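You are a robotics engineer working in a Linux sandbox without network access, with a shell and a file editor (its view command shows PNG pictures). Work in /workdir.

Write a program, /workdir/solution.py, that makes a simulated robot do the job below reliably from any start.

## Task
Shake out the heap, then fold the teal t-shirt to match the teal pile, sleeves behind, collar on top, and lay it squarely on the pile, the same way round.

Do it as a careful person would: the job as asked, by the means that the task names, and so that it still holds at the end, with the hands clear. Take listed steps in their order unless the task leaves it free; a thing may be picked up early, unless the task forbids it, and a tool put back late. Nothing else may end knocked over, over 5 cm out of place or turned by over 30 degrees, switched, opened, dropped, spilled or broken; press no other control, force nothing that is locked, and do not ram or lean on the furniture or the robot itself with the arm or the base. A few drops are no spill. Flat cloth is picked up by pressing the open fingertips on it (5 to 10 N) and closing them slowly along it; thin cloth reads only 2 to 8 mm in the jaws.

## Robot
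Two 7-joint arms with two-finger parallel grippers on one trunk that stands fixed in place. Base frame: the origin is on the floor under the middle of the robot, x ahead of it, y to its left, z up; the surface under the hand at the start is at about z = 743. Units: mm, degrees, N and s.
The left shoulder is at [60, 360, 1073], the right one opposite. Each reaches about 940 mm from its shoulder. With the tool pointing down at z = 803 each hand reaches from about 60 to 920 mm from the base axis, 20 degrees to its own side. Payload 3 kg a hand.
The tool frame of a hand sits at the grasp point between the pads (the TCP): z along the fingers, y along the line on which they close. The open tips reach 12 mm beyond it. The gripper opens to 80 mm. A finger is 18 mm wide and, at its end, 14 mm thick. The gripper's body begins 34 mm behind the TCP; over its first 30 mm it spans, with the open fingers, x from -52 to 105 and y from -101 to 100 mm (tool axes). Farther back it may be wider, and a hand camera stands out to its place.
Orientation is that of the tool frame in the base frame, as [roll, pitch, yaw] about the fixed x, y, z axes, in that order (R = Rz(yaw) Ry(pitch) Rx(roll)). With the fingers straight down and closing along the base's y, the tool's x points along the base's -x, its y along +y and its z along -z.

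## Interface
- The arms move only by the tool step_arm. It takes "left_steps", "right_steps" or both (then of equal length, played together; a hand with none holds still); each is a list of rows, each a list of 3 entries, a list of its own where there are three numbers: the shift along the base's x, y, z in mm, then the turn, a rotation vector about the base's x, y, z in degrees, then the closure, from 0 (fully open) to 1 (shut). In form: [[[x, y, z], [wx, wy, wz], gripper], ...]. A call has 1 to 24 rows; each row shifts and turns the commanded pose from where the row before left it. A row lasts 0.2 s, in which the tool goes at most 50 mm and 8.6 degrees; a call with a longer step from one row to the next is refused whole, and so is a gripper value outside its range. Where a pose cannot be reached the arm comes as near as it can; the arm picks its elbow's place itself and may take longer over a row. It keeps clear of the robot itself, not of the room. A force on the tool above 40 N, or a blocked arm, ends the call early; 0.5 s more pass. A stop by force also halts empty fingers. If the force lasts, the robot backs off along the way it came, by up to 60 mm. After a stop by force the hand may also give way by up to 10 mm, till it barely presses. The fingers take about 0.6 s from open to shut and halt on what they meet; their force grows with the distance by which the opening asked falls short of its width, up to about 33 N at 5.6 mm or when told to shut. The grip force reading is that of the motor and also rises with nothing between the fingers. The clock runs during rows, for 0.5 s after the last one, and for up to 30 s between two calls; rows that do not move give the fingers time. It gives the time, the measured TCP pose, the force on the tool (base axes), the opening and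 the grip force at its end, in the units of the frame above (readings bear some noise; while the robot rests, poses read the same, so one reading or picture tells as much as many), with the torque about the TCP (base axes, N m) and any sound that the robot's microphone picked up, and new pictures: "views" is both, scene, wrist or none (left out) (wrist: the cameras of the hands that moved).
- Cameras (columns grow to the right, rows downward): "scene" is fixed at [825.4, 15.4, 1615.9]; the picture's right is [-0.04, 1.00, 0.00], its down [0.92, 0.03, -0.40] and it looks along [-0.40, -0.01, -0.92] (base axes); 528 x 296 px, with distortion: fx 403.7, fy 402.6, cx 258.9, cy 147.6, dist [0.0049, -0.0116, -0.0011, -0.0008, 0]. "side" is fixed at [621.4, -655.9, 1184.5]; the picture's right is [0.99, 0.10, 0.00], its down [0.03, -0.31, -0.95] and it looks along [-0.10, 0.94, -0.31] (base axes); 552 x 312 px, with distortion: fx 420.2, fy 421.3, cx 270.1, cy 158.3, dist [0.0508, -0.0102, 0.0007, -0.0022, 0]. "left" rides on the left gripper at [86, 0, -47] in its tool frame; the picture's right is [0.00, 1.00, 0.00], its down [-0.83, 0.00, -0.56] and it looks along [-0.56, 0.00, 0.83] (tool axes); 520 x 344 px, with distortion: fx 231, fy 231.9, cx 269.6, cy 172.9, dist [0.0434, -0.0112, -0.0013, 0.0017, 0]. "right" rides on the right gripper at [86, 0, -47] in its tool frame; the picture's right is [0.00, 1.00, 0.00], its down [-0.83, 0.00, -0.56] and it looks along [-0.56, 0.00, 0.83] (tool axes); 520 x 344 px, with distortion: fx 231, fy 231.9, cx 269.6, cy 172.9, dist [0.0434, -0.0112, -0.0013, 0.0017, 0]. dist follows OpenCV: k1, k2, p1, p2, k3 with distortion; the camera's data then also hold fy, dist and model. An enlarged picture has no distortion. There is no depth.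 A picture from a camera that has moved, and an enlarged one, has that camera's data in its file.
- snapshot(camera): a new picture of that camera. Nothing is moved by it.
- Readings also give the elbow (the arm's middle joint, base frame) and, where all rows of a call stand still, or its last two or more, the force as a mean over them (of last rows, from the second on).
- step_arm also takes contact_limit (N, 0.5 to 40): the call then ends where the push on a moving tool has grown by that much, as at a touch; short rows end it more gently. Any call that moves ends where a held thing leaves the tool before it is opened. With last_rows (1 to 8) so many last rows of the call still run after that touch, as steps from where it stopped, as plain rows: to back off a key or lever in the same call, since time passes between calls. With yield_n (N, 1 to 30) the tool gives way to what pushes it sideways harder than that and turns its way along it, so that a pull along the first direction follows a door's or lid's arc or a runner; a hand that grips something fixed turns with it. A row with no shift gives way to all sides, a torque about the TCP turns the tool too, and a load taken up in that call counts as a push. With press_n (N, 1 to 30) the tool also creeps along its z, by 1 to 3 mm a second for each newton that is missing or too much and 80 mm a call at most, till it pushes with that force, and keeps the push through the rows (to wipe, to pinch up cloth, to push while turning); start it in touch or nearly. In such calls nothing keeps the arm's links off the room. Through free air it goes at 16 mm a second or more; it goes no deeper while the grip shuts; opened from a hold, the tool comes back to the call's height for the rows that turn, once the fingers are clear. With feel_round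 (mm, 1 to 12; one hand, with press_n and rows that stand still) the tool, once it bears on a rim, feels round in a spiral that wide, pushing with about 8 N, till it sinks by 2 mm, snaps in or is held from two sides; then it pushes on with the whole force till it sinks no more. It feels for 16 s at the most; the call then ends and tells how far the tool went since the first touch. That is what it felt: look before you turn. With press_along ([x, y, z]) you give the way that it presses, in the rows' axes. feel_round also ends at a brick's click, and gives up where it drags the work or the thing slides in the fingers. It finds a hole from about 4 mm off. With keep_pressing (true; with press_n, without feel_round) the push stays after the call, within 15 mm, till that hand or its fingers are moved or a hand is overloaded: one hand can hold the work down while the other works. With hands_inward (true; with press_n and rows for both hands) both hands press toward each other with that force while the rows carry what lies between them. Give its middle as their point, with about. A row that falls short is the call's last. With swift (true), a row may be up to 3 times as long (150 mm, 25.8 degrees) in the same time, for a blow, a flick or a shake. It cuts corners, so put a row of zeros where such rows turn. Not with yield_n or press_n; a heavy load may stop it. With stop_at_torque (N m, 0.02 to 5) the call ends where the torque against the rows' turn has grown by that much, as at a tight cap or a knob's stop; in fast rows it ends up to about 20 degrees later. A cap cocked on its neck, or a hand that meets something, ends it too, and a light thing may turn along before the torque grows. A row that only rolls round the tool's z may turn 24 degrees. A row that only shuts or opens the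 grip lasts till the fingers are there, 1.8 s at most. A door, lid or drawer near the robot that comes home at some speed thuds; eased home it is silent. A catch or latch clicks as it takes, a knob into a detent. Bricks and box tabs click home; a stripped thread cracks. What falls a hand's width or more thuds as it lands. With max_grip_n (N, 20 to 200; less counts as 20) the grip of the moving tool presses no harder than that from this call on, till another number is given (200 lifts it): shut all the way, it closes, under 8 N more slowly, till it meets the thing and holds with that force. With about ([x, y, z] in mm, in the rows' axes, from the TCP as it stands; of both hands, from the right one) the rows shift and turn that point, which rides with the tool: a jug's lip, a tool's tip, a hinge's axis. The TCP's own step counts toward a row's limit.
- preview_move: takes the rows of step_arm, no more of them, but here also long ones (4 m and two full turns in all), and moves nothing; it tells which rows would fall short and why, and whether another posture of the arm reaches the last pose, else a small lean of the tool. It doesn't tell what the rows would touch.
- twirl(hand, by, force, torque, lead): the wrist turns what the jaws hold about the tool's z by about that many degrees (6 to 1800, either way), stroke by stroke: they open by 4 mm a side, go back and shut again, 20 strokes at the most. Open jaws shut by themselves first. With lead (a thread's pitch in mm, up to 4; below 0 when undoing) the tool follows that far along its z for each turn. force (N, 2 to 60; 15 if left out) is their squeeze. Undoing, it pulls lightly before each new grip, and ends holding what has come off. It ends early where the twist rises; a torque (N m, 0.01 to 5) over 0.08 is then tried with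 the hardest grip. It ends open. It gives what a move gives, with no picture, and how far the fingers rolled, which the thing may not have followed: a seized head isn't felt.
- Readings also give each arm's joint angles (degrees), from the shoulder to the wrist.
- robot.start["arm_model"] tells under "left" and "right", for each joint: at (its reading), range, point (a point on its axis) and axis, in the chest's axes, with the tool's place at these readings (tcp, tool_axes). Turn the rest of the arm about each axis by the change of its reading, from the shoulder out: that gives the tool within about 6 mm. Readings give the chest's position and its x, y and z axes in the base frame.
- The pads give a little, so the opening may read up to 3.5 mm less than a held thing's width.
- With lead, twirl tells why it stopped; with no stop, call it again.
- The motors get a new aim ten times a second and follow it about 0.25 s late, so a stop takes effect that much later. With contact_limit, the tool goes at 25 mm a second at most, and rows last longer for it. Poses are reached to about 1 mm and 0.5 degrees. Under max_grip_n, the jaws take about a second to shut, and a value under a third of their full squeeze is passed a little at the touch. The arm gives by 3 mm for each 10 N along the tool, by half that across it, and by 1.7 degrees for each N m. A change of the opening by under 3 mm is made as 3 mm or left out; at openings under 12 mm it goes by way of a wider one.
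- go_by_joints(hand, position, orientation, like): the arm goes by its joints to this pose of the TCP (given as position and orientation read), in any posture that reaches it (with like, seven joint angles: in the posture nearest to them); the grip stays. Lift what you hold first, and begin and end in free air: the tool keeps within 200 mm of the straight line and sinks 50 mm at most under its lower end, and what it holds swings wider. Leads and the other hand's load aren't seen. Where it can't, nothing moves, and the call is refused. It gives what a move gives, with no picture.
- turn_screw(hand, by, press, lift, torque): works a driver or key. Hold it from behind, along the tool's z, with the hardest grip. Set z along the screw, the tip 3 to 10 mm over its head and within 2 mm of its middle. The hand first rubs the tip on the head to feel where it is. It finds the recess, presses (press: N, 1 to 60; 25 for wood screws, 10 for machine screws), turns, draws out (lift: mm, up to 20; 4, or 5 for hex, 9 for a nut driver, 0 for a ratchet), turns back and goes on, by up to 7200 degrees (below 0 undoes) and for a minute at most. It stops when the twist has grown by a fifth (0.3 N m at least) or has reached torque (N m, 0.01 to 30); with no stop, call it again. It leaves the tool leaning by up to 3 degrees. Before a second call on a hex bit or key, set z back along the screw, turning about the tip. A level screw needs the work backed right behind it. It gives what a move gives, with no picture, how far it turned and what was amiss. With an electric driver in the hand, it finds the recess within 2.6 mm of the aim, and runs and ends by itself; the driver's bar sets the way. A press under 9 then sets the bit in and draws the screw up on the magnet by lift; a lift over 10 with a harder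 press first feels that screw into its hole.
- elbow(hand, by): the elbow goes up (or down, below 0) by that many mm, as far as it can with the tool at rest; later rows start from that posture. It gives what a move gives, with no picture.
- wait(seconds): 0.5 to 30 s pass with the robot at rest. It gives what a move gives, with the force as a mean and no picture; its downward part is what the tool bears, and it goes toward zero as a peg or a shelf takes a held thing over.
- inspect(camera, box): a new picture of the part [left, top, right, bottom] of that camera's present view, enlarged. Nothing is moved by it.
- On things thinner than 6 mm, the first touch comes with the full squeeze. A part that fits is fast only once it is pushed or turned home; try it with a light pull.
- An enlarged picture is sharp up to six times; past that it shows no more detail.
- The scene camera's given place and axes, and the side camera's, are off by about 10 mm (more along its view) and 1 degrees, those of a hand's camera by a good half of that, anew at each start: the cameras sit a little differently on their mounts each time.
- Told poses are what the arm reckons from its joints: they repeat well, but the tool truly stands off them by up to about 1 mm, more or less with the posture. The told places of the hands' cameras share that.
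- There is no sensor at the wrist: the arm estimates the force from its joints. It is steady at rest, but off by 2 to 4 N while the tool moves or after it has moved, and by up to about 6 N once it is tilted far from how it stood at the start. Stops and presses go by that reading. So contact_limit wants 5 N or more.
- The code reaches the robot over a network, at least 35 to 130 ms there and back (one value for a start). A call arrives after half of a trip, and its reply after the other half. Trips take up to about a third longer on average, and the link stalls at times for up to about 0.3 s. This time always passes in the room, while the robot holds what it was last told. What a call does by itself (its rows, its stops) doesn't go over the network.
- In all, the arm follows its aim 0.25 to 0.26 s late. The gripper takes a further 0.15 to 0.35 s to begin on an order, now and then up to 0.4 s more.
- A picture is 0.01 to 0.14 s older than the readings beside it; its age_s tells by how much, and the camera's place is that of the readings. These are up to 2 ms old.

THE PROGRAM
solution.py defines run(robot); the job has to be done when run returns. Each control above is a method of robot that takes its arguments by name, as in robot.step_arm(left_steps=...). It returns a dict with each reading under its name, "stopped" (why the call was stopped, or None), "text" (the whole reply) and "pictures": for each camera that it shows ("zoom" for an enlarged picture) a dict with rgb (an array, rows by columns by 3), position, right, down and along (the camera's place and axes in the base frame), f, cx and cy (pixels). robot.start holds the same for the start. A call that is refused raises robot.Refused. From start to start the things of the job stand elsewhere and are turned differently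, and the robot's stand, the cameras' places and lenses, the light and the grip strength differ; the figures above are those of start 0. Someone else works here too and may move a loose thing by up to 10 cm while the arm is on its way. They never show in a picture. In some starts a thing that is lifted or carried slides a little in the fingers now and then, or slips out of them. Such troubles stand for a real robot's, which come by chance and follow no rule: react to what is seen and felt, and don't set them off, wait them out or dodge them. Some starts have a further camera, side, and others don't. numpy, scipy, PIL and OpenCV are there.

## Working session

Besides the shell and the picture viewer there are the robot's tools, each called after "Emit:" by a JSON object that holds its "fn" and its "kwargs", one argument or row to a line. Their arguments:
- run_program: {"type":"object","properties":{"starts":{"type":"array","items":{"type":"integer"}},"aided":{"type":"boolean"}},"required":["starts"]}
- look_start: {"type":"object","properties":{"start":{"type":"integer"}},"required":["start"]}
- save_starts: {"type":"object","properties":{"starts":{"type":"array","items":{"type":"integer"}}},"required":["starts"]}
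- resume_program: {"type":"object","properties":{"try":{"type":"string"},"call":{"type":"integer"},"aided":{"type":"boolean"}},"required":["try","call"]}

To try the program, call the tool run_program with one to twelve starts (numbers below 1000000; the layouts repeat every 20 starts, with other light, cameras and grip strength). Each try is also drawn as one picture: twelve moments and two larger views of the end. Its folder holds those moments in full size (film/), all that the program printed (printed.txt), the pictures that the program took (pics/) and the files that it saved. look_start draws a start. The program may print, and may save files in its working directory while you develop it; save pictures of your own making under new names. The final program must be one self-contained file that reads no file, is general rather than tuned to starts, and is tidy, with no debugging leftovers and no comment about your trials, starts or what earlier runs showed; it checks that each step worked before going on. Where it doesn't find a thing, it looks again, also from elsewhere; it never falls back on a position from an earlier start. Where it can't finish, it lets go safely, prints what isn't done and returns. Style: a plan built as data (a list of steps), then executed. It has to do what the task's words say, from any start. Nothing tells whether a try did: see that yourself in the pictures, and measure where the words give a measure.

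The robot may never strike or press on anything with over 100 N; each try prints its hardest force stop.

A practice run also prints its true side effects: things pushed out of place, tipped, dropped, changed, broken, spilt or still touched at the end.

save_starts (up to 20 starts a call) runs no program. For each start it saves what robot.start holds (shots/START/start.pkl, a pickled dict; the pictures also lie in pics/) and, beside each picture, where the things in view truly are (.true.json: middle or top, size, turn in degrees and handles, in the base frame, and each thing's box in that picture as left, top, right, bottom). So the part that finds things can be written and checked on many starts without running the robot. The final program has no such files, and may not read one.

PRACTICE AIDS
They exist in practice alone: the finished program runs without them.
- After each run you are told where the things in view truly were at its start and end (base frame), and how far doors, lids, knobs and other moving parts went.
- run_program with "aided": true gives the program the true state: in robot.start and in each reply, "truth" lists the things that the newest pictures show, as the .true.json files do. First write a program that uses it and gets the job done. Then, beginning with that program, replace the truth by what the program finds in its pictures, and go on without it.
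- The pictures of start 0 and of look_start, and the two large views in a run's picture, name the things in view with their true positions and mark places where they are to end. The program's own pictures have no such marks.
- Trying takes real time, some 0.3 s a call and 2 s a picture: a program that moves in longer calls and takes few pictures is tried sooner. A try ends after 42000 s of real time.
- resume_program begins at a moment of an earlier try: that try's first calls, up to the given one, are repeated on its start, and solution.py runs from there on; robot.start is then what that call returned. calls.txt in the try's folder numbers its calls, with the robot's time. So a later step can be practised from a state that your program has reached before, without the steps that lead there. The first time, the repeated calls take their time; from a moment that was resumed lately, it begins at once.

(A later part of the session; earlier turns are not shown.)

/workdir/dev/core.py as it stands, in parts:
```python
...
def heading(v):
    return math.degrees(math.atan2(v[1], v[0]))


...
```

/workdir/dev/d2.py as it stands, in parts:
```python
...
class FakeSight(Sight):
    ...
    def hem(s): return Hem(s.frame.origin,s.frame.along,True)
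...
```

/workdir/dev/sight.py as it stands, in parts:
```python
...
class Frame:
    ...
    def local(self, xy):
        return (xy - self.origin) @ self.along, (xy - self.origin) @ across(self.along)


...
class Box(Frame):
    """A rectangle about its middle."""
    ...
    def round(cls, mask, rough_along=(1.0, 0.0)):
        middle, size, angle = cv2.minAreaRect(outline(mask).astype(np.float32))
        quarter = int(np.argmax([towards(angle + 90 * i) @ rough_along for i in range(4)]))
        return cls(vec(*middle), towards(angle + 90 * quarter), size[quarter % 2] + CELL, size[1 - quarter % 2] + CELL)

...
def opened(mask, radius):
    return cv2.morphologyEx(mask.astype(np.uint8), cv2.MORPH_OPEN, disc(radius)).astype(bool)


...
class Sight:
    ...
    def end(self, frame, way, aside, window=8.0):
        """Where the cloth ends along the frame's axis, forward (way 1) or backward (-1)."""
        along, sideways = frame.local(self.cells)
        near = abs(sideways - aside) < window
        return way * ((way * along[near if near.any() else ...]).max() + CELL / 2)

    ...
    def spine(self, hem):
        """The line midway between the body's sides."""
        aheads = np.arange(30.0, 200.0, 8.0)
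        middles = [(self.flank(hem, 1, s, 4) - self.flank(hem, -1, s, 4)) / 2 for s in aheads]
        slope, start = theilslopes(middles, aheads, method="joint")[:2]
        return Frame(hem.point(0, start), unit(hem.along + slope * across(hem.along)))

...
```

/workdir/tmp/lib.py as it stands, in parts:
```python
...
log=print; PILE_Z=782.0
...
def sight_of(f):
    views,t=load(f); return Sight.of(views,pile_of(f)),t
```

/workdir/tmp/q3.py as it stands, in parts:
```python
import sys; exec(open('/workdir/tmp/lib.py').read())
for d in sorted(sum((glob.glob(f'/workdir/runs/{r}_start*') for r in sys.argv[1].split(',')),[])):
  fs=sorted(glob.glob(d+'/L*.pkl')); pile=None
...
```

Emit:
{"fn": "run_program", "kwargs": {
  "starts": [94,99,95,98,92,80,82,89,85,93,97,86],
  "aided": true
}}

```text
start 94: the program ran to its end; ended at 206 s after 135 calls; force stops 0; side effects: none; picture: runs/030_start94/film.png
truly, at the start (base frame, mm): teal t-shirt middle [673.0, -27.0, 775.0], its own corners (two of the hem, then the upper outer ends) [[594.0, -32.0, 744.0], [666.0, -23.0, 744.0], [722.0, -126.0, 744.0], [618.0, 49.0, 744.0]], the middle of its top edge [757.0, -49.0, 748.0], 20% lying open; folded teal t-shirt middle [636.0, 336.0, 771.0], turned -112.0 degrees; folded teal t-shirt middle [646.0, 340.0, 750.0], turned -114.0 degrees
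truly, at the end (base frame, mm): teal t-shirt middle [617.0, 337.0, 795.0], its own corners (two of the hem, then the upper outer ends) [[710.0, 399.0, 789.0], [641.0, 256.0, 794.0], [650.0, 283.0, 788.0], [684.0, 348.0, 797.0]], the middle of its top edge [724.0, 286.0, 783.0], 30% lying open; folded teal t-shirt middle [636.0, 336.0, 771.0], turned -112.0 degrees; folded teal t-shirt middle [646.0, 340.0, 750.0], turned -114.0 degrees

start 99: the program ran to its end; ended at 214 s after 140 calls; force stops 1, the hardest at 40 N; side effects: none; picture: runs/030_start99/film.png
truly, at the start (base frame, mm): teal t-shirt middle [667.0, -46.0, 775.0], its own corners (two of the hem, then the upper outer ends) [[746.0, -41.0, 744.0], [674.0, -51.0, 744.0], [618.0, 52.0, 744.0], [722.0, -123.0, 744.0]], the middle of its top edge [583.0, -24.0, 748.0], 20% lying open; folded teal t-shirt middle [605.0, 318.0, 771.0], turned -67.0 degrees; folded teal t-shirt middle [612.0, 325.0, 750.0], turned -69.0 degrees; wicker basket middle [945.0, 343.0, 785.0], turned -90.0 degrees
truly, at the end (base frame, mm): teal t-shirt middle [592.0, 314.0, 797.0], its own corners (two of the hem, then the upper outer ends) [[621.0, 394.0, 790.0], [671.0, 288.0, 786.0], [612.0, 343.0, 812.0], [652.0, 343.0, 789.0]], the middle of its top edge [708.0, 367.0, 783.0], 31% lying open; folded teal t-shirt middle [605.0, 318.0, 771.0], turned -67.0 degrees; folded teal t-shirt middle [612.0, 325.0, 750.0], turned -69.0 degrees

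start 95: the program ran to its end; ended at 585 s after 375 calls; force stops 0; side effects: none; picture: runs/030_start95/film.png
truly, at the start (base frame, mm): teal t-shirt middle [669.0, -24.0, 778.0], its own corners (two of the hem, then the upper outer ends) [[677.0, 20.0, 744.0], [697.0, -30.0, 745.0], [680.0, -139.0, 744.0], [612.0, 15.0, 744.0]], the middle of its top edge [669.0, -53.0, 800.0], 18% lying open; folded teal t-shirt middle [645.0, 332.0, 771.0], turned -75.0 degrees; folded teal t-shirt middle [655.0, 344.0, 750.0], turned -78.0 degrees; gift tray middle [592.0, -578.0, 755.0], turned -90.0 degrees; red scarf middle [794.0, -589.0, 769.0], its own corners [[861.0, -476.0, 748.0], [742.0, -442.0, 769.0], [728.0, -657.0, 763.0], [862.0, -689.0, 751.0]], 27% lying open
truly, at the end (base frame, mm): teal t-shirt middle [635.0, 325.0, 796.0], its own corners (two of the hem, then the upper outer ends) [[703.0, 403.0, 790.0], [727.0, 268.0, 783.0], [687.0, 346.0, 792.0], [687.0, 333.0, 787.0]], the middle of its top edge [752.0, 360.0, 783.0], 30% lying open; folded teal t-shirt middle [645.0, 332.0, 771.0], turned -75.0 degrees; folded teal t-shirt middle [655.0, 344.0, 750.0], turned -78.0 degrees
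The shirt on the pile: wrinkled
The shirt on the pile: wrinkled

start 98: the program ran to its end; ended at 494 s after 306 calls; force stops 0; side effects: none; picture: runs/030_start98/film.png
truly, at the start (base frame, mm): teal t-shirt middle [671.0, -50.0, 778.0], its own corners (two of the hem, then the upper outer ends) [[663.0, -94.0, 744.0], [643.0, -44.0, 745.0], [660.0, 65.0, 744.0], [728.0, -89.0, 744.0]], the middle of its top edge [671.0, -21.0, 800.0], 18% lying open; folded teal t-shirt middle [590.0, 361.0, 771.0], turned -86.0 degrees; folded teal t-shirt middle [602.0, 368.0, 750.0], turned -88.0 degrees
truly, at the end (base frame, mm): teal t-shirt middle [521.0, -96.0, 749.0], its own corners (two of the hem, then the upper outer ends) [[573.0, -198.0, 744.0], [297.0, -208.0, 751.0], [363.0, 90.0, 753.0], [730.0, -86.0, 744.0]], the middle of its top edge [586.0, 63.0, 745.0], 77% lying open
shake out the heap: the fingers catch no cloth
The shirt on the pile: sticks out, wrinkled

start 92: the program ran to its end; ended at 346 s after 215 calls; force stops 1, the hardest at 40 N; side effects: none; picture: runs/030_start92/film.png
truly, at the start (base frame, mm): teal t-shirt middle [669.0, -23.0, 778.0], its own corners (two of the hem, then the upper outer ends) [[677.0, 20.0, 744.0], [697.0, -30.0, 745.0], [680.0, -139.0, 744.0], [612.0, 16.0, 744.0]], the middle of its top edge [669.0, -53.0, 800.0], 18% lying open; folded teal t-shirt middle [597.0, 290.0, 771.0], turned -116.0 degrees; folded teal t-shirt middle [606.0, 294.0, 750.0], turned -119.0 degrees
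truly, at the end (base frame, mm): teal t-shirt middle [577.0, 300.0, 799.0], its own corners (two of the hem, then the upper outer ends) [[675.0, 313.0, 792.0], [598.0, 224.0, 784.0], [612.0, 274.0, 788.0], [642.0, 282.0, 789.0]], the middle of its top edge [689.0, 237.0, 783.0], 30% lying open; folded teal t-shirt middle [597.0, 290.0, 771.0], turned -116.0 degrees; folded teal t-shirt middle [606.0, 294.0, 750.0], turned -119.0 degrees

start 80: the program ran to its end; ended at 193 s after 136 calls; force stops 0; side effects: none; picture: runs/030_start80/film.png
truly, at the start (base frame, mm): teal t-shirt middle [673.0, 23.0, 775.0], its own corners (two of the hem, then the upper outer ends) [[594.0, 18.0, 744.0], [666.0, 27.0, 744.0], [722.0, -76.0, 744.0], [618.0, 99.0, 744.0]], the middle of its top edge [757.0, 1.0, 748.0], 20% lying open; folded teal t-shirt middle [617.0, 334.0, 771.0], turned -65.0 degrees; folded teal t-shirt middle [624.0, 340.0, 750.0], turned -68.0 degrees
truly, at the end (base frame, mm): teal t-shirt middle [603.0, 327.0, 798.0], its own corners (two of the hem, then the upper outer ends) [[649.0, 403.0, 787.0], [682.0, 302.0, 783.0], [681.0, 280.0, 801.0], [636.0, 400.0, 794.0]], the middle of its top edge [716.0, 387.0, 784.0], 29% lying open; folded teal t-shirt middle [617.0, 334.0, 771.0], turned -65.0 degrees; folded teal t-shirt middle [624.0, 340.0, 750.0], turned -68.0 degrees

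start 82: the program ran to its end; ended at 511 s after 297 calls; force stops 1, the hardest at 40 N; side effects: none; picture: runs/030_start82/film.png
truly, at the start (base frame, mm): teal t-shirt middle [671.0, -50.0, 778.0], its own corners (two of the hem, then the upper outer ends) [[663.0, -93.0, 744.0], [643.0, -43.0, 745.0], [660.0, 66.0, 744.0], [728.0, -89.0, 744.0]], the middle of its top edge [671.0, -20.0, 800.0], 18% lying open; folded teal t-shirt middle [647.0, 292.0, 771.0], turned -66.0 degrees; folded teal t-shirt middle [654.0, 298.0, 750.0], turned -68.0 degrees; gift tray middle [592.0, -577.0, 755.0], turned -90.0 degrees; red scarf middle [794.0, -589.0, 769.0], its own corners [[861.0, -476.0, 748.0], [742.0, -441.0, 769.0], [729.0, -656.0, 763.0], [862.0, -689.0, 751.0]], 27% lying open
truly, at the end (base frame, mm): teal t-shirt middle [447.0, -74.0, 748.0], its own corners (two of the hem, then the upper outer ends) [[558.0, -136.0, 749.0], [336.0, -325.0, 747.0], [615.0, -192.0, 746.0], [387.0, 127.0, 745.0]], the middle of its top edge [526.0, 56.0, 745.0], 52% lying open; folded teal t-shirt middle [647.0, 292.0, 771.0], turned -66.0 degrees; folded teal t-shirt middle [654.0, 298.0, 750.0], turned -68.0 degrees
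The shirt on the pile: wrinkled
lay the shirt flat on its front: stopped in row 8 (right hand): the arm was blocked; the commanded pose is now the measured one

start 89: the program ran to its end; ended at 208 s after 136 calls; force stops 1, the hardest at 40 N; side effects: none; picture: runs/030_start89/film.png
truly, at the start (base frame, mm): teal t-shirt middle [667.0, 4.0, 775.0], its own corners (two of the hem, then the upper outer ends) [[746.0, 9.0, 744.0], [674.0, -1.0, 744.0], [618.0, 102.0, 744.0], [722.0, -73.0, 744.0]], the middle of its top edge [583.0, 26.0, 748.0], 20% lying open; folded teal t-shirt middle [655.0, 375.0, 771.0], turned -96.0 degrees; folded teal t-shirt middle [665.0, 372.0, 750.0], turned -99.0 degrees
truly, at the end (base frame, mm): teal t-shirt middle [634.0, 381.0, 796.0], its own corners (two of the hem, then the upper outer ends) [[692.0, 438.0, 797.0], [688.0, 342.0, 791.0], [683.0, 399.0, 809.0], [675.0, 367.0, 792.0]], the middle of its top edge [767.0, 375.0, 783.0], 32% lying open; folded teal t-shirt middle [655.0, 375.0, 771.0], turned -96.0 degrees; folded teal t-shirt middle [665.0, 372.0, 750.0], turned -99.0 degrees

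start 85: the program ran to its end; ended at 530 s after 309 calls; force stops 0; side effects: none; picture: runs/030_start85/film.png
truly, at the start (base frame, mm): teal t-shirt middle [669.0, -24.0, 778.0], its own corners (two of the hem, then the upper outer ends) [[677.0, 20.0, 744.0], [697.0, -30.0, 745.0], [680.0, -139.0, 744.0], [612.0, 15.0, 744.0]], the middle of its top edge [669.0, -53.0, 800.0], 18% lying open; folded teal t-shirt middle [660.0, 282.0, 771.0], turned -93.0 degrees; folded teal t-shirt middle [670.0, 282.0, 750.0], turned -96.0 degrees; gift tray middle [592.0, -578.0, 755.0], turned -90.0 degrees
truly, at the end (base frame, mm): teal t-shirt middle [475.0, -16.0, 750.0], its own corners (two of the hem, then the upper outer ends) [[290.0, 75.0, 749.0], [393.0, -74.0, 749.0], [704.0, 112.0, 752.0], [359.0, -217.0, 750.0]], the middle of its top edge [602.0, -128.0, 745.0], 61% lying open; folded teal t-shirt middle [660.0, 282.0, 771.0], turned -93.0 degrees; folded teal t-shirt middle [670.0, 282.0, 750.0], turned -96.0 degrees

start 93: the program ran to its end; ended at 508 s after 314 calls; force stops 0; side effects: none; picture: runs/030_start93/film.png
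truly, at the start (base frame, mm): teal t-shirt middle [671.0, 0.0, 778.0], its own corners (two of the hem, then the upper outer ends) [[663.0, -43.0, 744.0], [643.0, 7.0, 745.0], [660.0, 116.0, 744.0], [728.0, -39.0, 744.0]], the middle of its top edge [671.0, 30.0, 800.0], 18% lying open; folded teal t-shirt middle [613.0, 334.0, 771.0], turned -110.0 degrees; folded teal t-shirt middle [622.0, 337.0, 750.0], turned -113.0 degrees; wicker basket middle [945.0, 393.0, 785.0], turned -90.0 degrees
truly, at the end (base frame, mm): teal t-shirt middle [420.0, -77.0, 760.0], its own corners (two of the hem, then the upper outer ends) [[447.0, -172.0, 759.0], [494.0, -56.0, 768.0], [452.0, -55.0, 754.0], [419.0, -139.0, 784.0]], the middle of its top edge [477.0, -148.0, 743.0], 25% lying open
The shirt on the pile: off the middle, collar out of place, wrinkled

start 97: the program ran to its end; ended at 251 s after 157 calls; force stops 0; side effects: none; picture: runs/030_start97/film.png
truly, at the start (base frame, mm): teal t-shirt middle [669.0, 27.0, 778.0], its own corners (two of the hem, then the upper outer ends) [[677.0, 70.0, 744.0], [697.0, 20.0, 745.0], [680.0, -89.0, 744.0], [612.0, 66.0, 744.0]], the middle of its top edge [669.0, -3.0, 800.0], 18% lying open; folded teal t-shirt middle [620.0, 356.0, 771.0], turned -101.0 degrees; folded teal t-shirt middle [630.0, 354.0, 750.0], turned -104.0 degrees
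truly, at the end (base frame, mm): teal t-shirt middle [599.0, 364.0, 796.0], its own corners (two of the hem, then the upper outer ends) [[690.0, 421.0, 791.0], [649.0, 296.0, 786.0], [654.0, 321.0, 784.0], [644.0, 405.0, 800.0]], the middle of its top edge [723.0, 350.0, 783.0], 31% lying open; folded teal t-shirt middle [620.0, 356.0, 771.0], turned -101.0 degrees; folded teal t-shirt middle [630.0, 354.0, 750.0], turned -104.0 degrees

start 86: the program ran to its end; ended at 633 s after 405 calls; force stops 0; side effects: none; picture: runs/030_start86/film.png
truly, at the start (base frame, mm): teal t-shirt middle [673.0, -27.0, 775.0], its own corners (two of the hem, then the upper outer ends) [[594.0, -32.0, 744.0], [666.0, -23.0, 744.0], [722.0, -126.0, 744.0], [618.0, 49.0, 744.0]], the middle of its top edge [757.0, -49.0, 748.0], 20% lying open; folded teal t-shirt middle [620.0, 288.0, 771.0], turned -103.0 degrees; folded teal t-shirt middle [629.0, 287.0, 750.0], turned -105.0 degrees
truly, at the end (base frame, mm): teal t-shirt middle [591.0, 288.0, 797.0], its own corners (two of the hem, then the upper outer ends) [[692.0, 327.0, 792.0], [649.0, 234.0, 791.0], [646.0, 251.0, 805.0], [621.0, 281.0, 798.0]], the middle of its top edge [703.0, 248.0, 783.0], 29% lying open; folded teal t-shirt middle [620.0, 288.0, 771.0], turned -103.0 degrees; folded teal t-shirt middle [629.0, 287.0, 750.0], turned -105.0 degrees
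The shirt on the pile: wrinkled
```

```bash
cd /workdir; for s in 94 99 95 98 92 80 82 89 85 93 97 86; do echo "$s: $(grep -h '^STEP\|^TROUBLE\|^FETCH\|^late' runs/030_start$s/log.txt | sed 's/STEP //; s/True/+/; s/False/-/' | cut -c1-40 | tr '\n' '|')"; grep -h FAULTS runs/030_start$s/log.txt | sed "s/'//g"; done; cat tmp/en.py
```

```text
94: survey + 29|op + 814|flat + 1219|side1 + 1509|side2 + 1851|half + 2340|end + 3194|
FAULTS {sticks out: 0.77, too wide: 0.53, off the middle: 0.23, collar out of place: 0.64, creased: 0.16, wrinkled: 0.76}
99: survey + 36|op + 758|flat + 1173|side1 + 1424|side2 + 2083|half + 2417|end + 3181|
FAULTS {sticks out: 0.6, too wide: 0.59, off the middle: 0.58, collar out of place: 0.51, creased: 0.65, wrinkled: 0.72}
95: survey + 36|op - 862|op + 1380|flat + 1899|side1 + 2205|side2 + 2601|half + 3219|end - 4025|FETCH|op - 4525|op - 5094|op + 5697|flat - 6041|op - 6488|op + 6905|flat + 7149|side1 + 7296|side2 + 7468|half + 7659|end - 8080|late|
FAULTS {sticks out: 0.57, too wide: 0.28, off the middle: 0.48, collar out of place: 0.42, creased: 0.87, wrinkled: 1.16}
FAULTS {sticks out: 0.83, too wide: 0.68, off the middle: 0.33, collar out of place: 0.43, creased: 0.56, wrinkled: 1.1}
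98: survey + 34|TROUBLE the fingers catch no cloth|op - 903|op + 1613|flat - 2289|op - 2837|op - 3398|op + 3779|flat + 4447|side1 + 4738|side2 + 5014|half + 5292|end - 6021|FETCH|op - 6411|op - 6917|op - 7195|late|
FAULTS {sticks out: 1.11, too wide: 0.6, off the middle: 0.31, collar out of place: 0.71, creased: 0.72, wrinkled: 1.04}
92: survey + 39|op - 934|op - 1471|op - 2305|op - 2837|op + 3429|flat + 3830|side1 + 4127|side2 + 4515|half + 4812|end + 5602|
FAULTS {sticks out: 0.53, too wide: 0.35, off the middle: 0.39, collar out of place: 0.43, creased: 0.55, wrinkled: 0.15}
80: survey + 41|op + 679|flat + 1105|side1 + 1359|side2 + 1663|half + 2199|end + 3306|
FAULTS {sticks out: 0.5, too wide: 0.35, off the middle: 0.6, collar out of place: 0.57, creased: 0.41, wrinkled: 0.87}
82: survey + 35|op + 791|flat - 1297|flat - 1957|flat + 2542|side1 + 2867|side2 + 3124|half + 3610|end - 4391|FETCH|op - 4863|op + 5645|flat - 5919|flat - 6330|TROUBLE stopped in row 8 (right hand): t|flat - 6880|op - 7180|late|
FAULTS {sticks out: 0.6, too wide: 0.25, off the middle: 0.85, collar out of place: 0.57, creased: 0.4, wrinkled: 1.51}
89: survey + 38|op + 748|flat + 1182|side1 + 1445|side2 + 1861|half + 2286|end + 3162|
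FAULTS {sticks out: 0.6, too wide: 0.55, off the middle: 0.35, collar out of place: 0.52, creased: 0.72, wrinkled: 0.79}
85: survey + 35|op - 773|op - 1181|op - 1675|op + 2201|flat - 2684|flat - 3083|flat + 3632|side1 + 3935|side2 + 4286|half - 4629|op - 5070|op + 5614|flat - 6073|op + 6512|flat - 6991|flat - 7258|late|
93: survey + 35|op - 864|op + 1428|flat - 2023|flat + 2641|side1 + 2900|side2 + 3133|half + 3587|end - 4521|FETCH|op - 4912|op - 5375|op + 5776|flat + 6067|side1 + 6223|side2 + 6477|half - 6815|op - 7152|late|
FAULTS {sticks out: 0.69, too wide: 0.41, off the middle: 2.17, collar out of place: 1.71, creased: 0.88, wrinkled: 1.39}
97: survey + 42|op - 967|op + 1565|flat + 2051|side1 + 2471|side2 + 2710|half + 3132|end + 3999|
FAULTS {sticks out: 0.71, too wide: 0.47, off the middle: 0.57, collar out of place: 0.48, creased: 0.64, wrinkled: 0.14}
86: survey + 34|op + 759|flat + 1177|side1 + 1514|side2 - 1821|op - 2405|op - 2862|op + 3491|flat + 3876|side1 + 4136|side2 + 4441|half + 4679|end - 5311|FETCH|op - 5805|op - 6199|op + 6707|flat + 7044|side1 + 7172|side2 + 7361|half + 7579|end + 8014|
FAULTS {sticks out: 0.96, too wide: 0.46, off the middle: 0.73, collar out of place: 0.61, creased: 0.56, wrinkled: 1.3}
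FAULTS {sticks out: 0.9, too wide: 0.29, off the middle: 0.72, collar out of place: 0.81, creased: 0.56, wrinkled: 0.42}
"""usage: en.py run starts [index] -> v/t.png : end state in the pile's frame"""
import sys; sys.argv_=sys.argv; exec(open('/workdir/dev/top.py').read().split("if __name__")[0])
ims=[]; idx=int(sys.argv[3]) if len(sys.argv)>3 else 0; res=float(sys.argv[4]) if len(sys.argv)>4 else 0.8
for s in sys.argv[2].split(','):
    fs=sorted(glob.glob(f'/workdir/runs/{sys.argv[1]}_start{s}/L*_end.pkl'))
    if not fs: continue
    f=fs[idx]; views,t=load(f); T=pickle.load(open(f,'rb'))[1]
    piles=[q for q in T if q['name'].startswith('folded teal')]
    if not piles: piles=[q for q in pickle.load(open(sorted(glob.glob(f'/workdir/runs/{sys.argv[1]}_start{s}/L*_pile.pkl'))[-1],'rb'))[1] if q['name'].startswith('folded teal')]
    p=max(piles,key=lambda q:q['centre'][2]); o=np.array(p['centre'][:2]); u=towards(p['yaw']+90); v=across(u)
    a=np.arange(150,-160,-res); b=np.arange(135,-135,-res); XY=o+a[:,None,None]*u+b[None,:,None]*v
    px=views[0].project(np.dstack([XY,np.full(XY.shape[:2],793.)])).astype(np.float32)
    im=cv2.remap(views[0].rgb,px[...,0],px[...,1],cv2.INTER_CUBIC); im=(255*(im/255)**0.8).astype(np.uint8)
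    P=lambda A,B:(int((135-B)/res),int((150-A)/res))
    cv2.rectangle(im,P(114.5,94.5),P(-114.5,-94.5),(255,0,0),1)
    loc=[]
    for q,n in zip(t['own_corners']+[t['neck']],['H1','H2','S1','S2','N']):
        A,B=(np.array(q[:2])-o)@u,(np.array(q[:2])-o)@v; cv2.circle(im,P(A,B),2,(255,0,0),-1); cv2.putText(im,n,P(A,B),0,0.35,(255,255,0),1); loc.append((n,round(A),round(B),round(q[2])))
    print(s,loc,{k:t[k] for k in t if k not in('own_corners','neck','name','box')} if len(sys.argv)>5 else t['top_z'])
    cv2.putText(im,'%s %s'%(s,f.split('/')[-1][:-4]),(3,12),0,0.42,(255,255,255),1); ims.append(im)
cv2.imwrite('/workdir/v/t.png',sheet(ims,min(len(ims),1400//ims[0].shape[1]))[...,::-1])
```

```bash
cd /workdir; python3 tmp/en.py 030 94,99,92,80,89,97,95,98,82,93,86 0 0.8
```

```text
94 [('H1', 45, 86, 789), ('H2', 35, -72, 794), ('S1', 33, -44, 788), ('S2', 40, 29, 797), ('N', 100, -13, 783)] 820.0
99 [('H1', 44, 64, 790), ('H2', 49, -53, 786), ('S1', 16, 20, 812), ('S2', 53, 5, 789), ('N', 114, 5, 783)] 820.0
92 [('H1', 60, 55, 792), ('H2', 30, -59, 784), ('S1', 20, -8, 788), ('S2', 44, 13, 789), ('N', 106, -7, 783)] 821.0
80 [('H1', 58, 49, 787), ('H2', 45, -56, 783), ('S1', 35, -76, 801), ('S2', 45, 52, 794), ('N', 112, 6, 784)] 821.0
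89 [('H1', 30, 67, 797), ('H2', 36, -29, 791), ('S1', 25, 27, 809), ('S2', 21, -6, 792), ('N', 111, 12, 783)] 818.0
97 [('H1', 56, 77, 791), ('H2', 40, -53, 786), ('S1', 40, -28, 784), ('S2', 14, 53, 800), ('N', 102, 14, 783)] 817.0
95 [('H1', 86, 50, 793), ('H2', 71, -50, 788), ('S1', 23, -53, 806), ('S2', 34, 68, 797), ('N', 107, 4, 783)] 822.0
98 [('H1', 23, 44, 783), ('H2', 4, -87, 783), ('S1', 21, -117, 765), ('S2', 10, 43, 795), ('N', 97, -22, 783)] 821.0
82 [('H1', 68, 81, 793), ('H2', 46, -45, 788), ('S1', 24, -65, 800), ('S2', 34, 23, 788), ('N', 104, -14, 783)] 823.0
93 [('H1', 63, 28, 788), ('H2', 28, -58, 794), ('S1', 3, -25, 791), ('S2', 22, 19, 799), ('N', 90, 41, 783)] 824.0
86 [('H1', 40, 38, 793), ('H2', 54, -66, 790), ('S1', 49, -6, 784), ('S2', 11, 5, 788), ('N', 101, -8, 783)] 821.0
```

View /workdir/v/t.png

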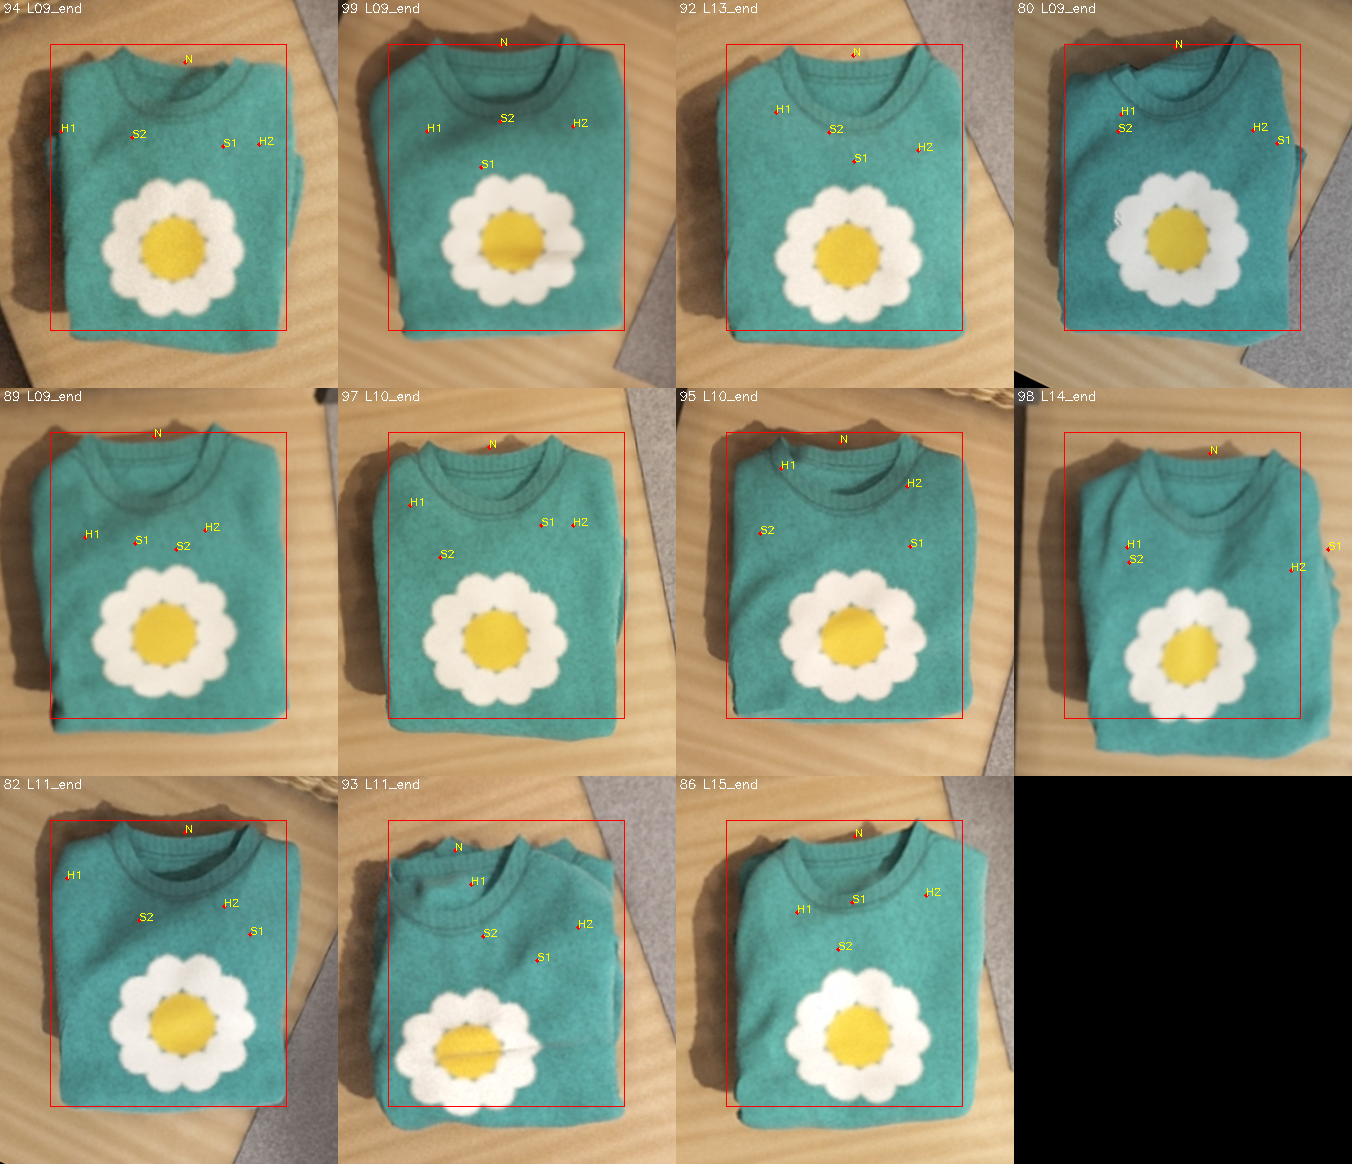

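```bash
cd /workdir; cat dev/top.py; cat tmp/fl.py; cat tmp/lib.py; python3 dev/top.py 030 85,82 'op|flat' 2.4 '(290,320)'
```

```text
"""usage: top.py run starts(comma) namepattern [scale] -> v/t.png"""
import sys,glob,pickle,re
exec(open('/workdir/dev/core.py').read())
def load(f):
    vs,t=pickle.load(open(f,'rb')); out=[]
    for d in vs:
        v=View.__new__(View); v.__dict__.update(d); out.append(v)
    return out,next((q for q in t or [] if q['name']=='teal t-shirt'),None)
def top(views,z,c,half,res=1.0):
    xs=np.arange(c[0]+half[0],c[0]-half[0],-res); ys=np.arange(c[1]+half[1],c[1]-half[1],-res)
    P=np.stack(np.meshgrid(xs,ys,indexing='ij')+(np.full((len(xs),len(ys)),z),),-1)
    acc=np.zeros(P.shape[:2]+(3,)); W=np.zeros(P.shape[:2])
    for v in views:
        px=v.project(P).astype(np.float32)
        ok=cv2.remap(v.unhidden().astype(np.float32),px[...,0],px[...,1],cv2.INTER_LINEAR)>0.99
        d=P-v.place; r=np.linalg.norm(d,axis=-1); w=ok*(-d[...,2]/r)**8/(r/400)**16
        acc+=w[...,None]*cv2.remap(v.rgb,px[...,0],px[...,1],cv2.INTER_CUBIC); W+=w
    im=(acc/np.maximum(W,1e-30)[...,None]); im=(255*(im/255)**0.75).astype(np.uint8)
    return np.ascontiguousarray(im),lambda p:(int((c[1]+half[1]-p[1])/res),int((c[0]+half[0]-p[0])/res))
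def sheet(ims,cols):
    while len(ims)%cols: ims.append(np.zeros_like(ims[0]))
    return np.vstack([np.hstack(ims[i:i+cols]) for i in range(0,len(ims),cols)])
if __name__=='__main__':
    ims=[]; res=float(sys.argv[4]) if len(sys.argv)>4 else 1.6; half=eval(sys.argv[5]) if len(sys.argv)>5 else (300,320)
    for s in sys.argv[2].split(','):
        for f in sorted(glob.glob(f'/workdir/runs/{sys.argv[1]}_start{s}/L*.pkl')):
            if not re.search(sys.argv[3],f.split('/')[-1]): continue
            views,t=load(f); pile='pile' in f or 'end' in f
            c=(630,300) if pile else (560,-80)
            im,px=top(views[:1] if pile else views,785 if pile else 748,c,half,res)
            if t and not 'pile' in f:
                for p,n in zip(t['own_corners']+[t['neck']],['H1','H2','S1','S2','N']): cv2.circle(im,px(p),2,(255,0,0),-1); cv2.putText(im,n,px(p),0,0.35,(255,255,0),1)
            cv2.putText(im,'%s %s %d,%d'%(s,f.split('/')[-1][:-4],c[0],c[1]),(3,12),0,0.42,(255,255,255),1); ims.append(im)
    cv2.imwrite('/workdir/v/t.png',sheet(ims,max(1,min(len(ims),1650//ims[0].shape[1])))[...,::-1])
import sys; exec(open('/workdir/tmp/lib.py').read())
run=sys.argv[1]; N=int(sys.argv[3]) if len(sys.argv)>3 else 3
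for s in sys.argv[2].split(','):
    fs=sorted(glob.glob(f'/workdir/runs/{run}_start{s}/L*_flat.pkl'))
    vs=[l.split()[1:] for l in open(f'/workdir/runs/{run}_start{s}/log.txt') if l.startswith('FLAT')]
    for k,f in enumerate(fs[:N]):
        g,t=sight_of(f); h=g.hem()
        if not h: print(s,k,'no hem'); continue
        sp=g.spine(h); L=lambda p:'%d,%d'%sp.local(np.array(p[:2]))
        print(s,k,vs[k] if k<len(vs) else '','h%d'%heading(sp.along),'fl',len(g.flower),'end',[round(g.end(sp,1,a,w)) for a,w in((97,8),(50,16),(-50,16),(-97,8))],'hem',[round(g.end(sp,-1,a)) for a in(130,0,-130)],'side',[round(min(g.flank(sp,d,a) for a in(60,130,200))) for d in(1,-1)],'sl',[round(g.flank(sp,d,310,80)) for d in(1,-1)],'|',' '.join(L(p)+'^%d'%(p[2]-743) for p in t['own_corners'][:2]+[t['neck']]))
import sys,glob,pickle,re,os
log=print; PILE_Z=782.0
for f in ('core','moves','sight'): exec(open(f'/workdir/dev/{f}.py').read())
src=open('/workdir/dev/top.py').read(); exec(src[src.index('def load'):src.index("if __name__")])
_P={}
def pile_of(f):
    d=os.path.dirname(f)
    if d not in _P: _P[d]=find_pile(load(sorted(glob.glob(d+'/L*_pile.pkl'))[0])[0])
    return _P[d]
def sight_of(f):
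    views,t=load(f); return Sight.of(views,pile_of(f)),t
```

View /workdir/v/t.png

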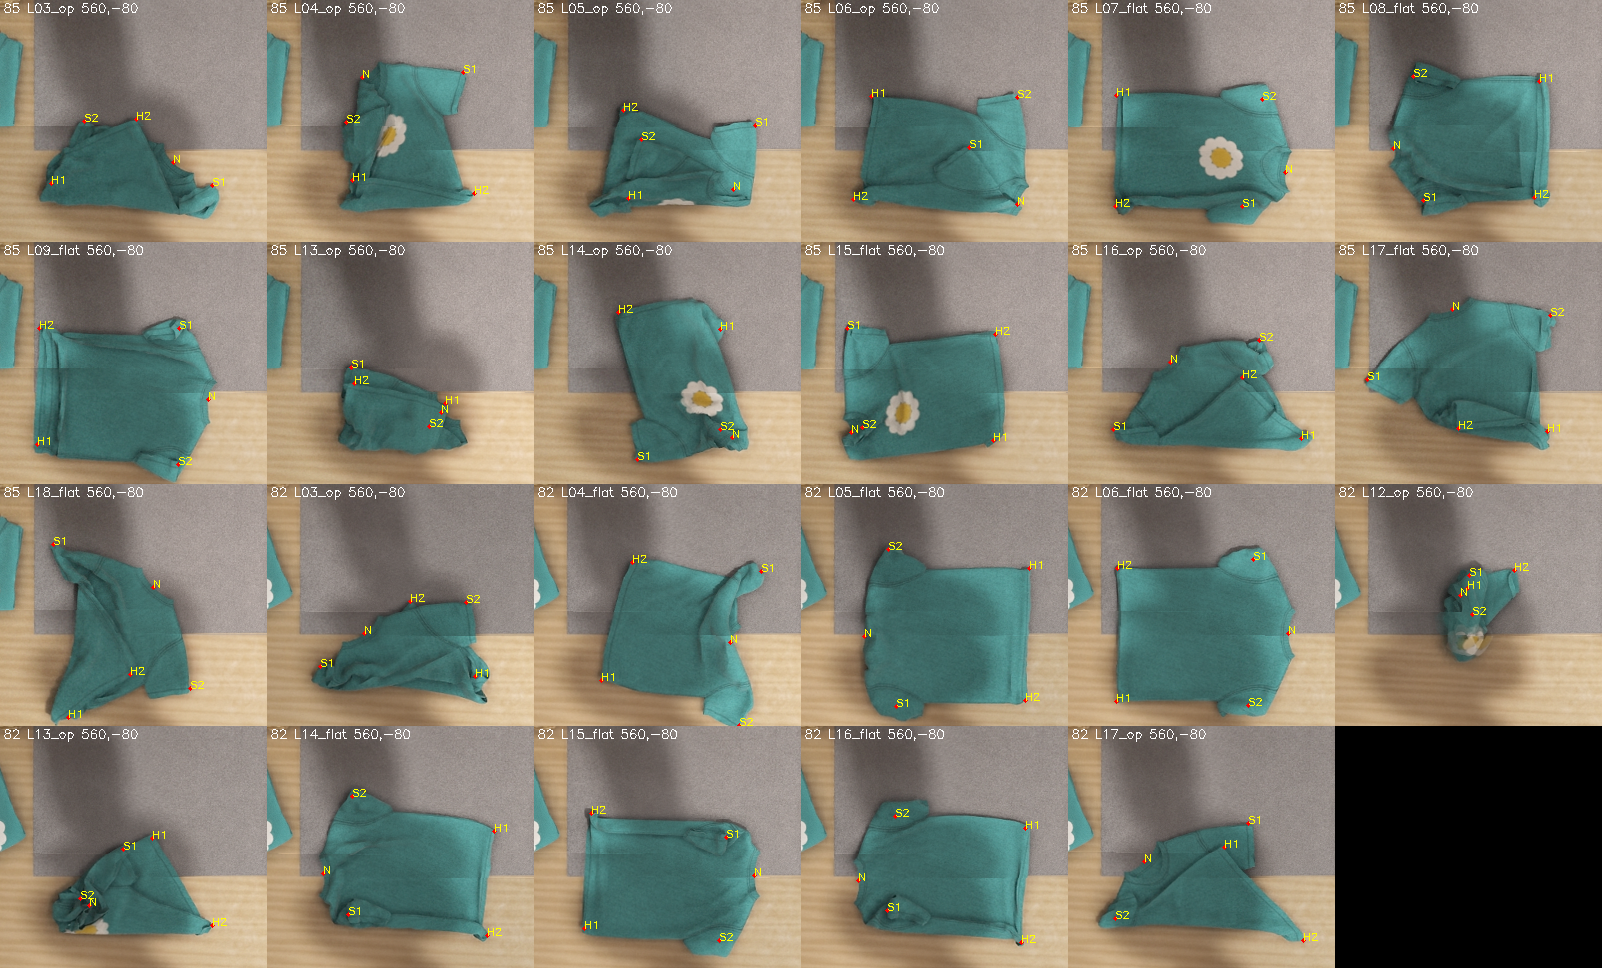

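```bash
cd /workdir; python3 dev/top.py 030 93,98,86 'flat|side|half|back' 2.4 '(290,320)'; grep -n "POSE\|FAR\|^VAR" runs/030_start93/log.txt runs/030_start98/log.txt | cut -c1-200
```

```text
runs/030_start93/log.txt:324:VAR 30 30 25
runs/030_start93/log.txt:360:      POSE [(-110, [3.0, 12.0], [113.0, -169.0]), (70, [-6.0, -21.0], [127.0, -315.0])]
runs/030_start93/log.txt:364:      POSE [(-110, [3.0, 11.0], [45.0, 67.0]), (70, [-6.0, -29.0], [58.0, -80.0])]
runs/030_start93/log.txt:368:      POSE [(-110, [3.0, 11.0], [45.0, 67.0]), (70, [-6.0, -29.0], [57.0, -79.0])]
runs/030_start93/log.txt:372:      POSE [(-110, [3.0, 4.0], [-89.0, 71.0]), (70, [2.0, -21.0], [-77.0, -75.0])]
runs/030_start98/log.txt:523:VAR 30 30 25
runs/030_start98/log.txt:562:      POSE [(-85, [1.0, -11.0], [15.0, -377.0]), (95, [3.0, -38.0], [15.0, -502.0])]
runs/030_start98/log.txt:569:      POSE [(-85, [9.0, -11.0], [51.0, 43.0]), (95, [-5.0, -46.0], [51.0, -83.0])]
runs/030_start98/log.txt:573:      POSE [(-85, [9.0, -11.0], [51.0, 43.0]), (95, [-5.0, -46.0], [51.0, -83.0])]
runs/030_start98/log.txt:577:      POSE [(-85, [9.0, -3.0], [-84.0, 50.0]), (95, [11.0, -30.0], [-83.0, -75.0])]
```

View /workdir/v/t.png

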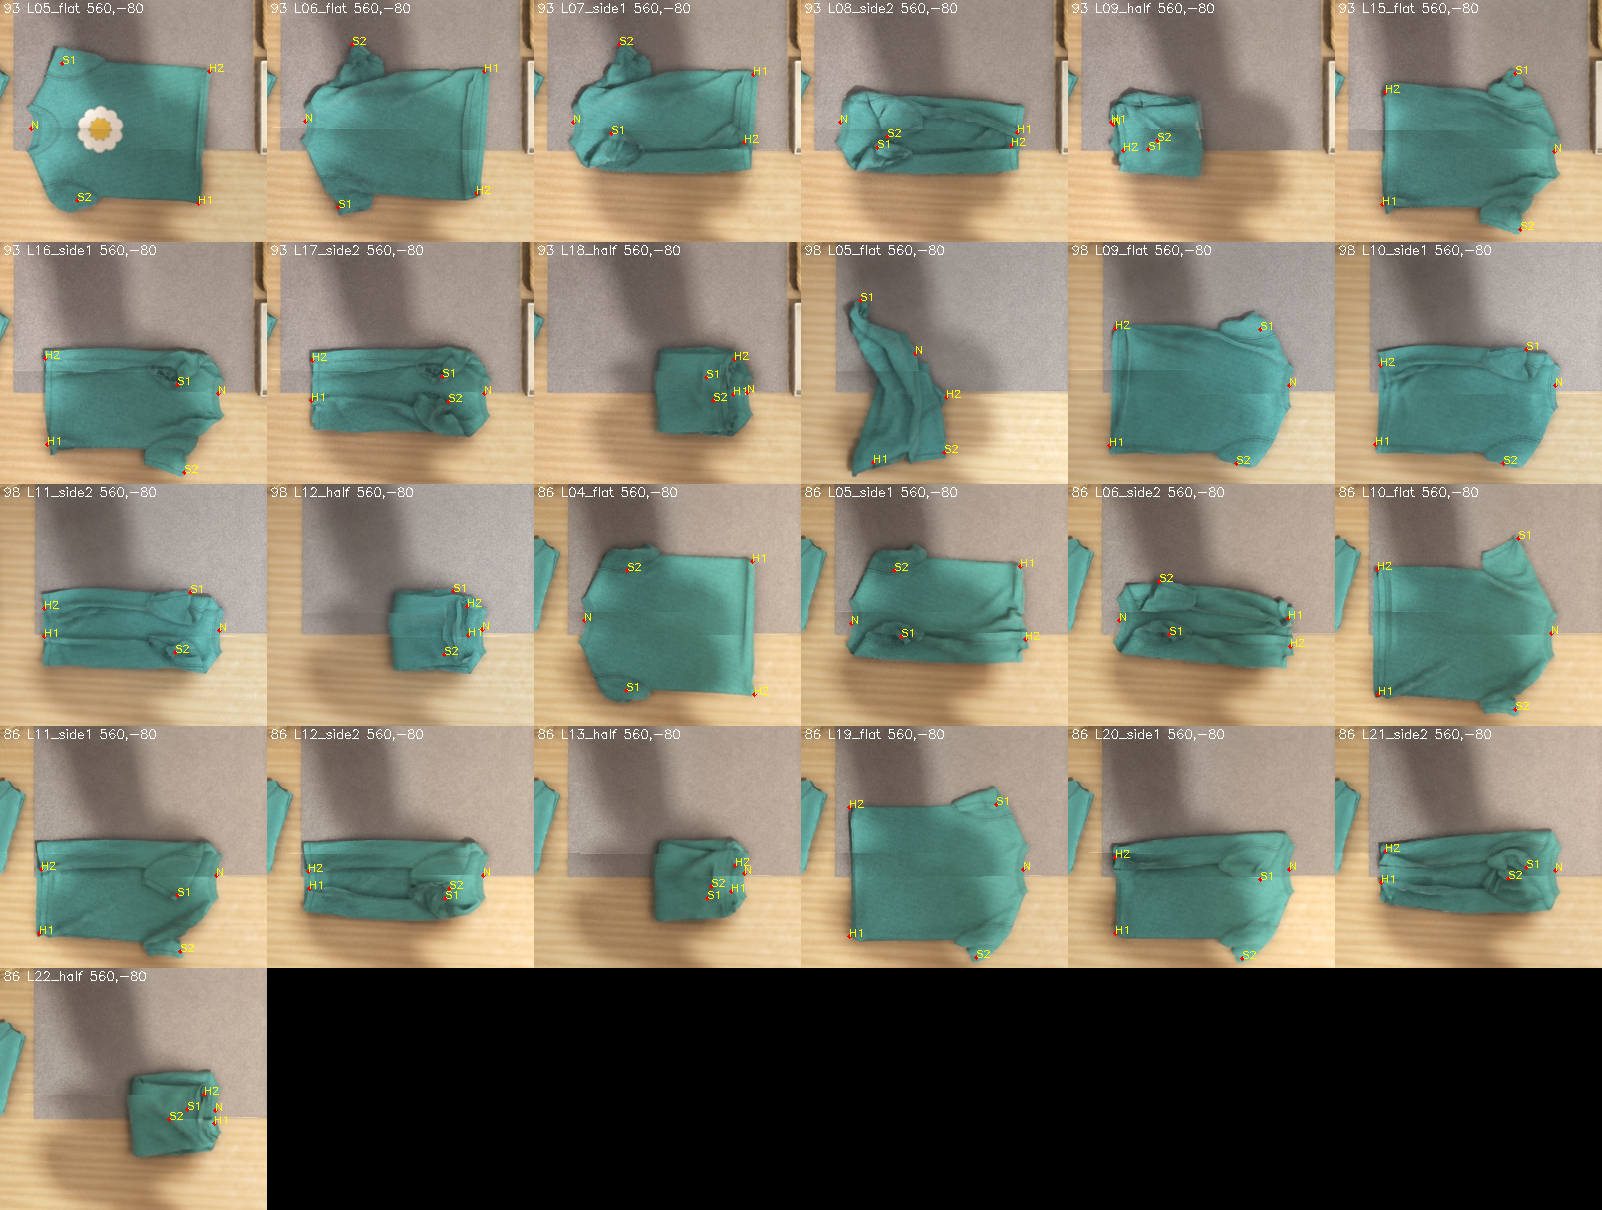

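```bash
cd /workdir; cat > tmp/hb.py <<'E'
import sys; exec(open('/workdir/tmp/lib.py').read())
for d in sorted(sum((glob.glob(f'/workdir/runs/{r}_start*') for r in sys.argv[1].split(',')),[])):
    fs=sorted(glob.glob(d+'/L*.pkl')); sp=None
    F=[l for l in open(d+'/log.txt') if l.startswith('FAULTS')]; k=0
    for i,f in enumerate(fs):
        if f.endswith('flat.pkl'): last=f
        if f.endswith('half.pkl'):
            g,t=sight_of(last); sp=g.spine(g.hem()); L=lambda p:'%d,%d'%sp.local(np.array(p[:2]))
            ends=[round(g.end(sp,1,a,w)) for a,w in((140,8),(97,8),(50,16),(-50,16),(-97,8),(-140,8))]; neck=L(t['neck'])
            h,t=sight_of(f); b=Box.round(opened(h.mask,20),sp.along)
            nxt=[x for x in fs[i+1:i+3] if x.endswith('end.pkl')]
            print(f[14:-9].replace('start',''),'h%d'%heading(sp.along),ends,'N',neck,'| %dx%d'%(b.length,b.width),'N %d,%d'%b.local(np.array(t['neck'][:2])),'S',['%d,%d'%b.local(np.array(p[:2])) for p in t['own_corners'][2:]],'top',t['top_z'],re.findall(r'[-\d.]+',F[k]) if nxt and k<len(F) else '' if nxt else 'X'); k+=bool(nxt)
E
python3 tmp/hb.py 029,030 | sed "s/'//g; s/, / /g"
```

```text
029_60/L08 h-90 [378 394 415 411 390 370] N 401,4 | 219x189 N 101,7 S [26,26 6,-68] top 788.0 
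029_62/L08 h-91 [369 390 411 405 370 335] N 397,8 | 218x199 N 100,3 S [24,20 -33,-23] top 785.0 
029_63/L11 h88 [376 393 416 419 404 385] N 412,-2 | 221x191 N 102,-11 S [0,-2 32,-8] top 782.0 
029_65/L09 h-90 [379 393 413 404 387 373] N 400,23 | 221x204 N 106,25 S [25,67 53,-35] top 794.0 
029_69/L09 h87 [387 406 428 423 375 333] N 421,1 | 216x200 N 105,13 S [0,62 -19,-29] top 786.0 
029_72/L12 h91 [381 402 422 414 397 379] N 409,-4 | 214x190 N 99,-2 S [15,60 28,-2] top 786.0 
029_73/L10 h-90 [380 398 420 414 396 374] N 404,-6 | 221x195 N 95,-7 S [12,-5 1,0] top 797.0 
029_74/L07 h86 [383 404 422 425 399 386] N 414,9 | 226x198 N 107,4 S [15,81 40,-51] top 792.0 X
029_77/L10 h90 [393 411 428 426 403 373] N 419,5 | 214x200 N 103,15 S [21,73 17,17] top 783.0 
029_78/L08 h-91 [365 384 409 401 378 349] N 395,3 | 220x192 N 102,3 S [9,15 28,-35] top 791.0 
029_79/L08 h87 [380 400 419 424 400 382] N 413,8 | 219x190 N 102,10 S [-8,55 -10,-54] top 787.0 X
030_80/L07 h88 [388 407 424 428 405 389] N 416,8 | 220x204 N 102,2 S [14,93 42,-60] top 788.0 [0.5 0.35 0.6 0.57 0.41 0.87]
030_82/L09 h-89 [389 407 427 422 403 383] N 411,-1 | 218x184 N 99,2 S [20,62 20,-37] top 790.0 [0.6 0.25 0.85 0.57 0.4 1.51]
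030_85/L12 h-93 [377 400 424 414 388 367] N 407,9 | 220x218 N 97,-2 S [14,6 30,-20] top 785.0 X
030_86/L13 h-91 [385 410 436 429 402 357] N 424,5 | 222x194 N 104,15 S [16,-43 26,-14] top 786.0 [0.96 0.46 0.73 0.61 0.56 1.3]
030_86/L22 h-89 [387 407 425 420 399 381] N 411,4 | 215x198 N 97,0 S [29,6 -15,-15] top 791.0 [0.9 0.29 0.72 0.81 0.56 0.42]
030_89/L07 h-92 [383 402 423 421 395 378] N 416,5 | 230x198 N 107,-1 S [3,-25 8,21] top 789.0 [0.6 0.55 0.35 0.52 0.72 0.79]
030_92/L11 h-92 [365 387 413 404 376 337] N 399,-1 | 220x191 N 101,1 S [33,14 26,-14] top 800.0 [0.53 0.35 0.39 0.43 0.55 0.15]
030_93/L09 h88 [382 403 430 432 411 357] N 427,-22 | 227x194 N 101,-16 S [15,37 -5,15] top 793.0 [0.69 0.41 2.17 1.71 0.88 1.39]
030_93/L18 h-92 [364 385 409 414 377 347] N 401,-2 | 228x212 N 108,-3 S [8,32 26,-22] top 786.0 X
030_94/L07 h90 [379 397 415 417 395 377] N 408,2 | 220x175 N 106,0 S [-10,35 19,-25] top 788.0 [0.77 0.53 0.23 0.64 0.16 0.76]
030_95/L08 h91 [384 403 422 422 401 376] N 408,-7 | 210x190 N 95,-6 S [-4,40 23,-67] top 781.0 [0.57 0.28 0.48 0.42 0.87 1.16]
030_95/L20 h-90 [362 383 401 397 374 344] N 391,13 | 214x188 N 102,7 S [4,-38 12,27] top 791.0 [0.83 0.68 0.33 0.43 0.56 1.1]
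030_97/L08 h87 [382 404 425 426 403 381] N 410,2 | 218x190 N 98,-4 S [37,32 19,-44] top 786.0 [0.71 0.47 0.57 0.48 0.64 0.14]
030_98/L12 h-91 [386 406 431 421 398 376] N 419,14 | 227x198 N 107,6 S [34,93 17,-57] top 790.0 [1.11 0.6 0.31 0.71 0.72 1.04]
030_99/L07 h-92 [380 403 419 423 401 385] N 413,2 | 223x184 N 107,0 S [-5,-26 22,19] top 789.0 [0.6 0.59 0.58 0.51 0.65 0.72]
```

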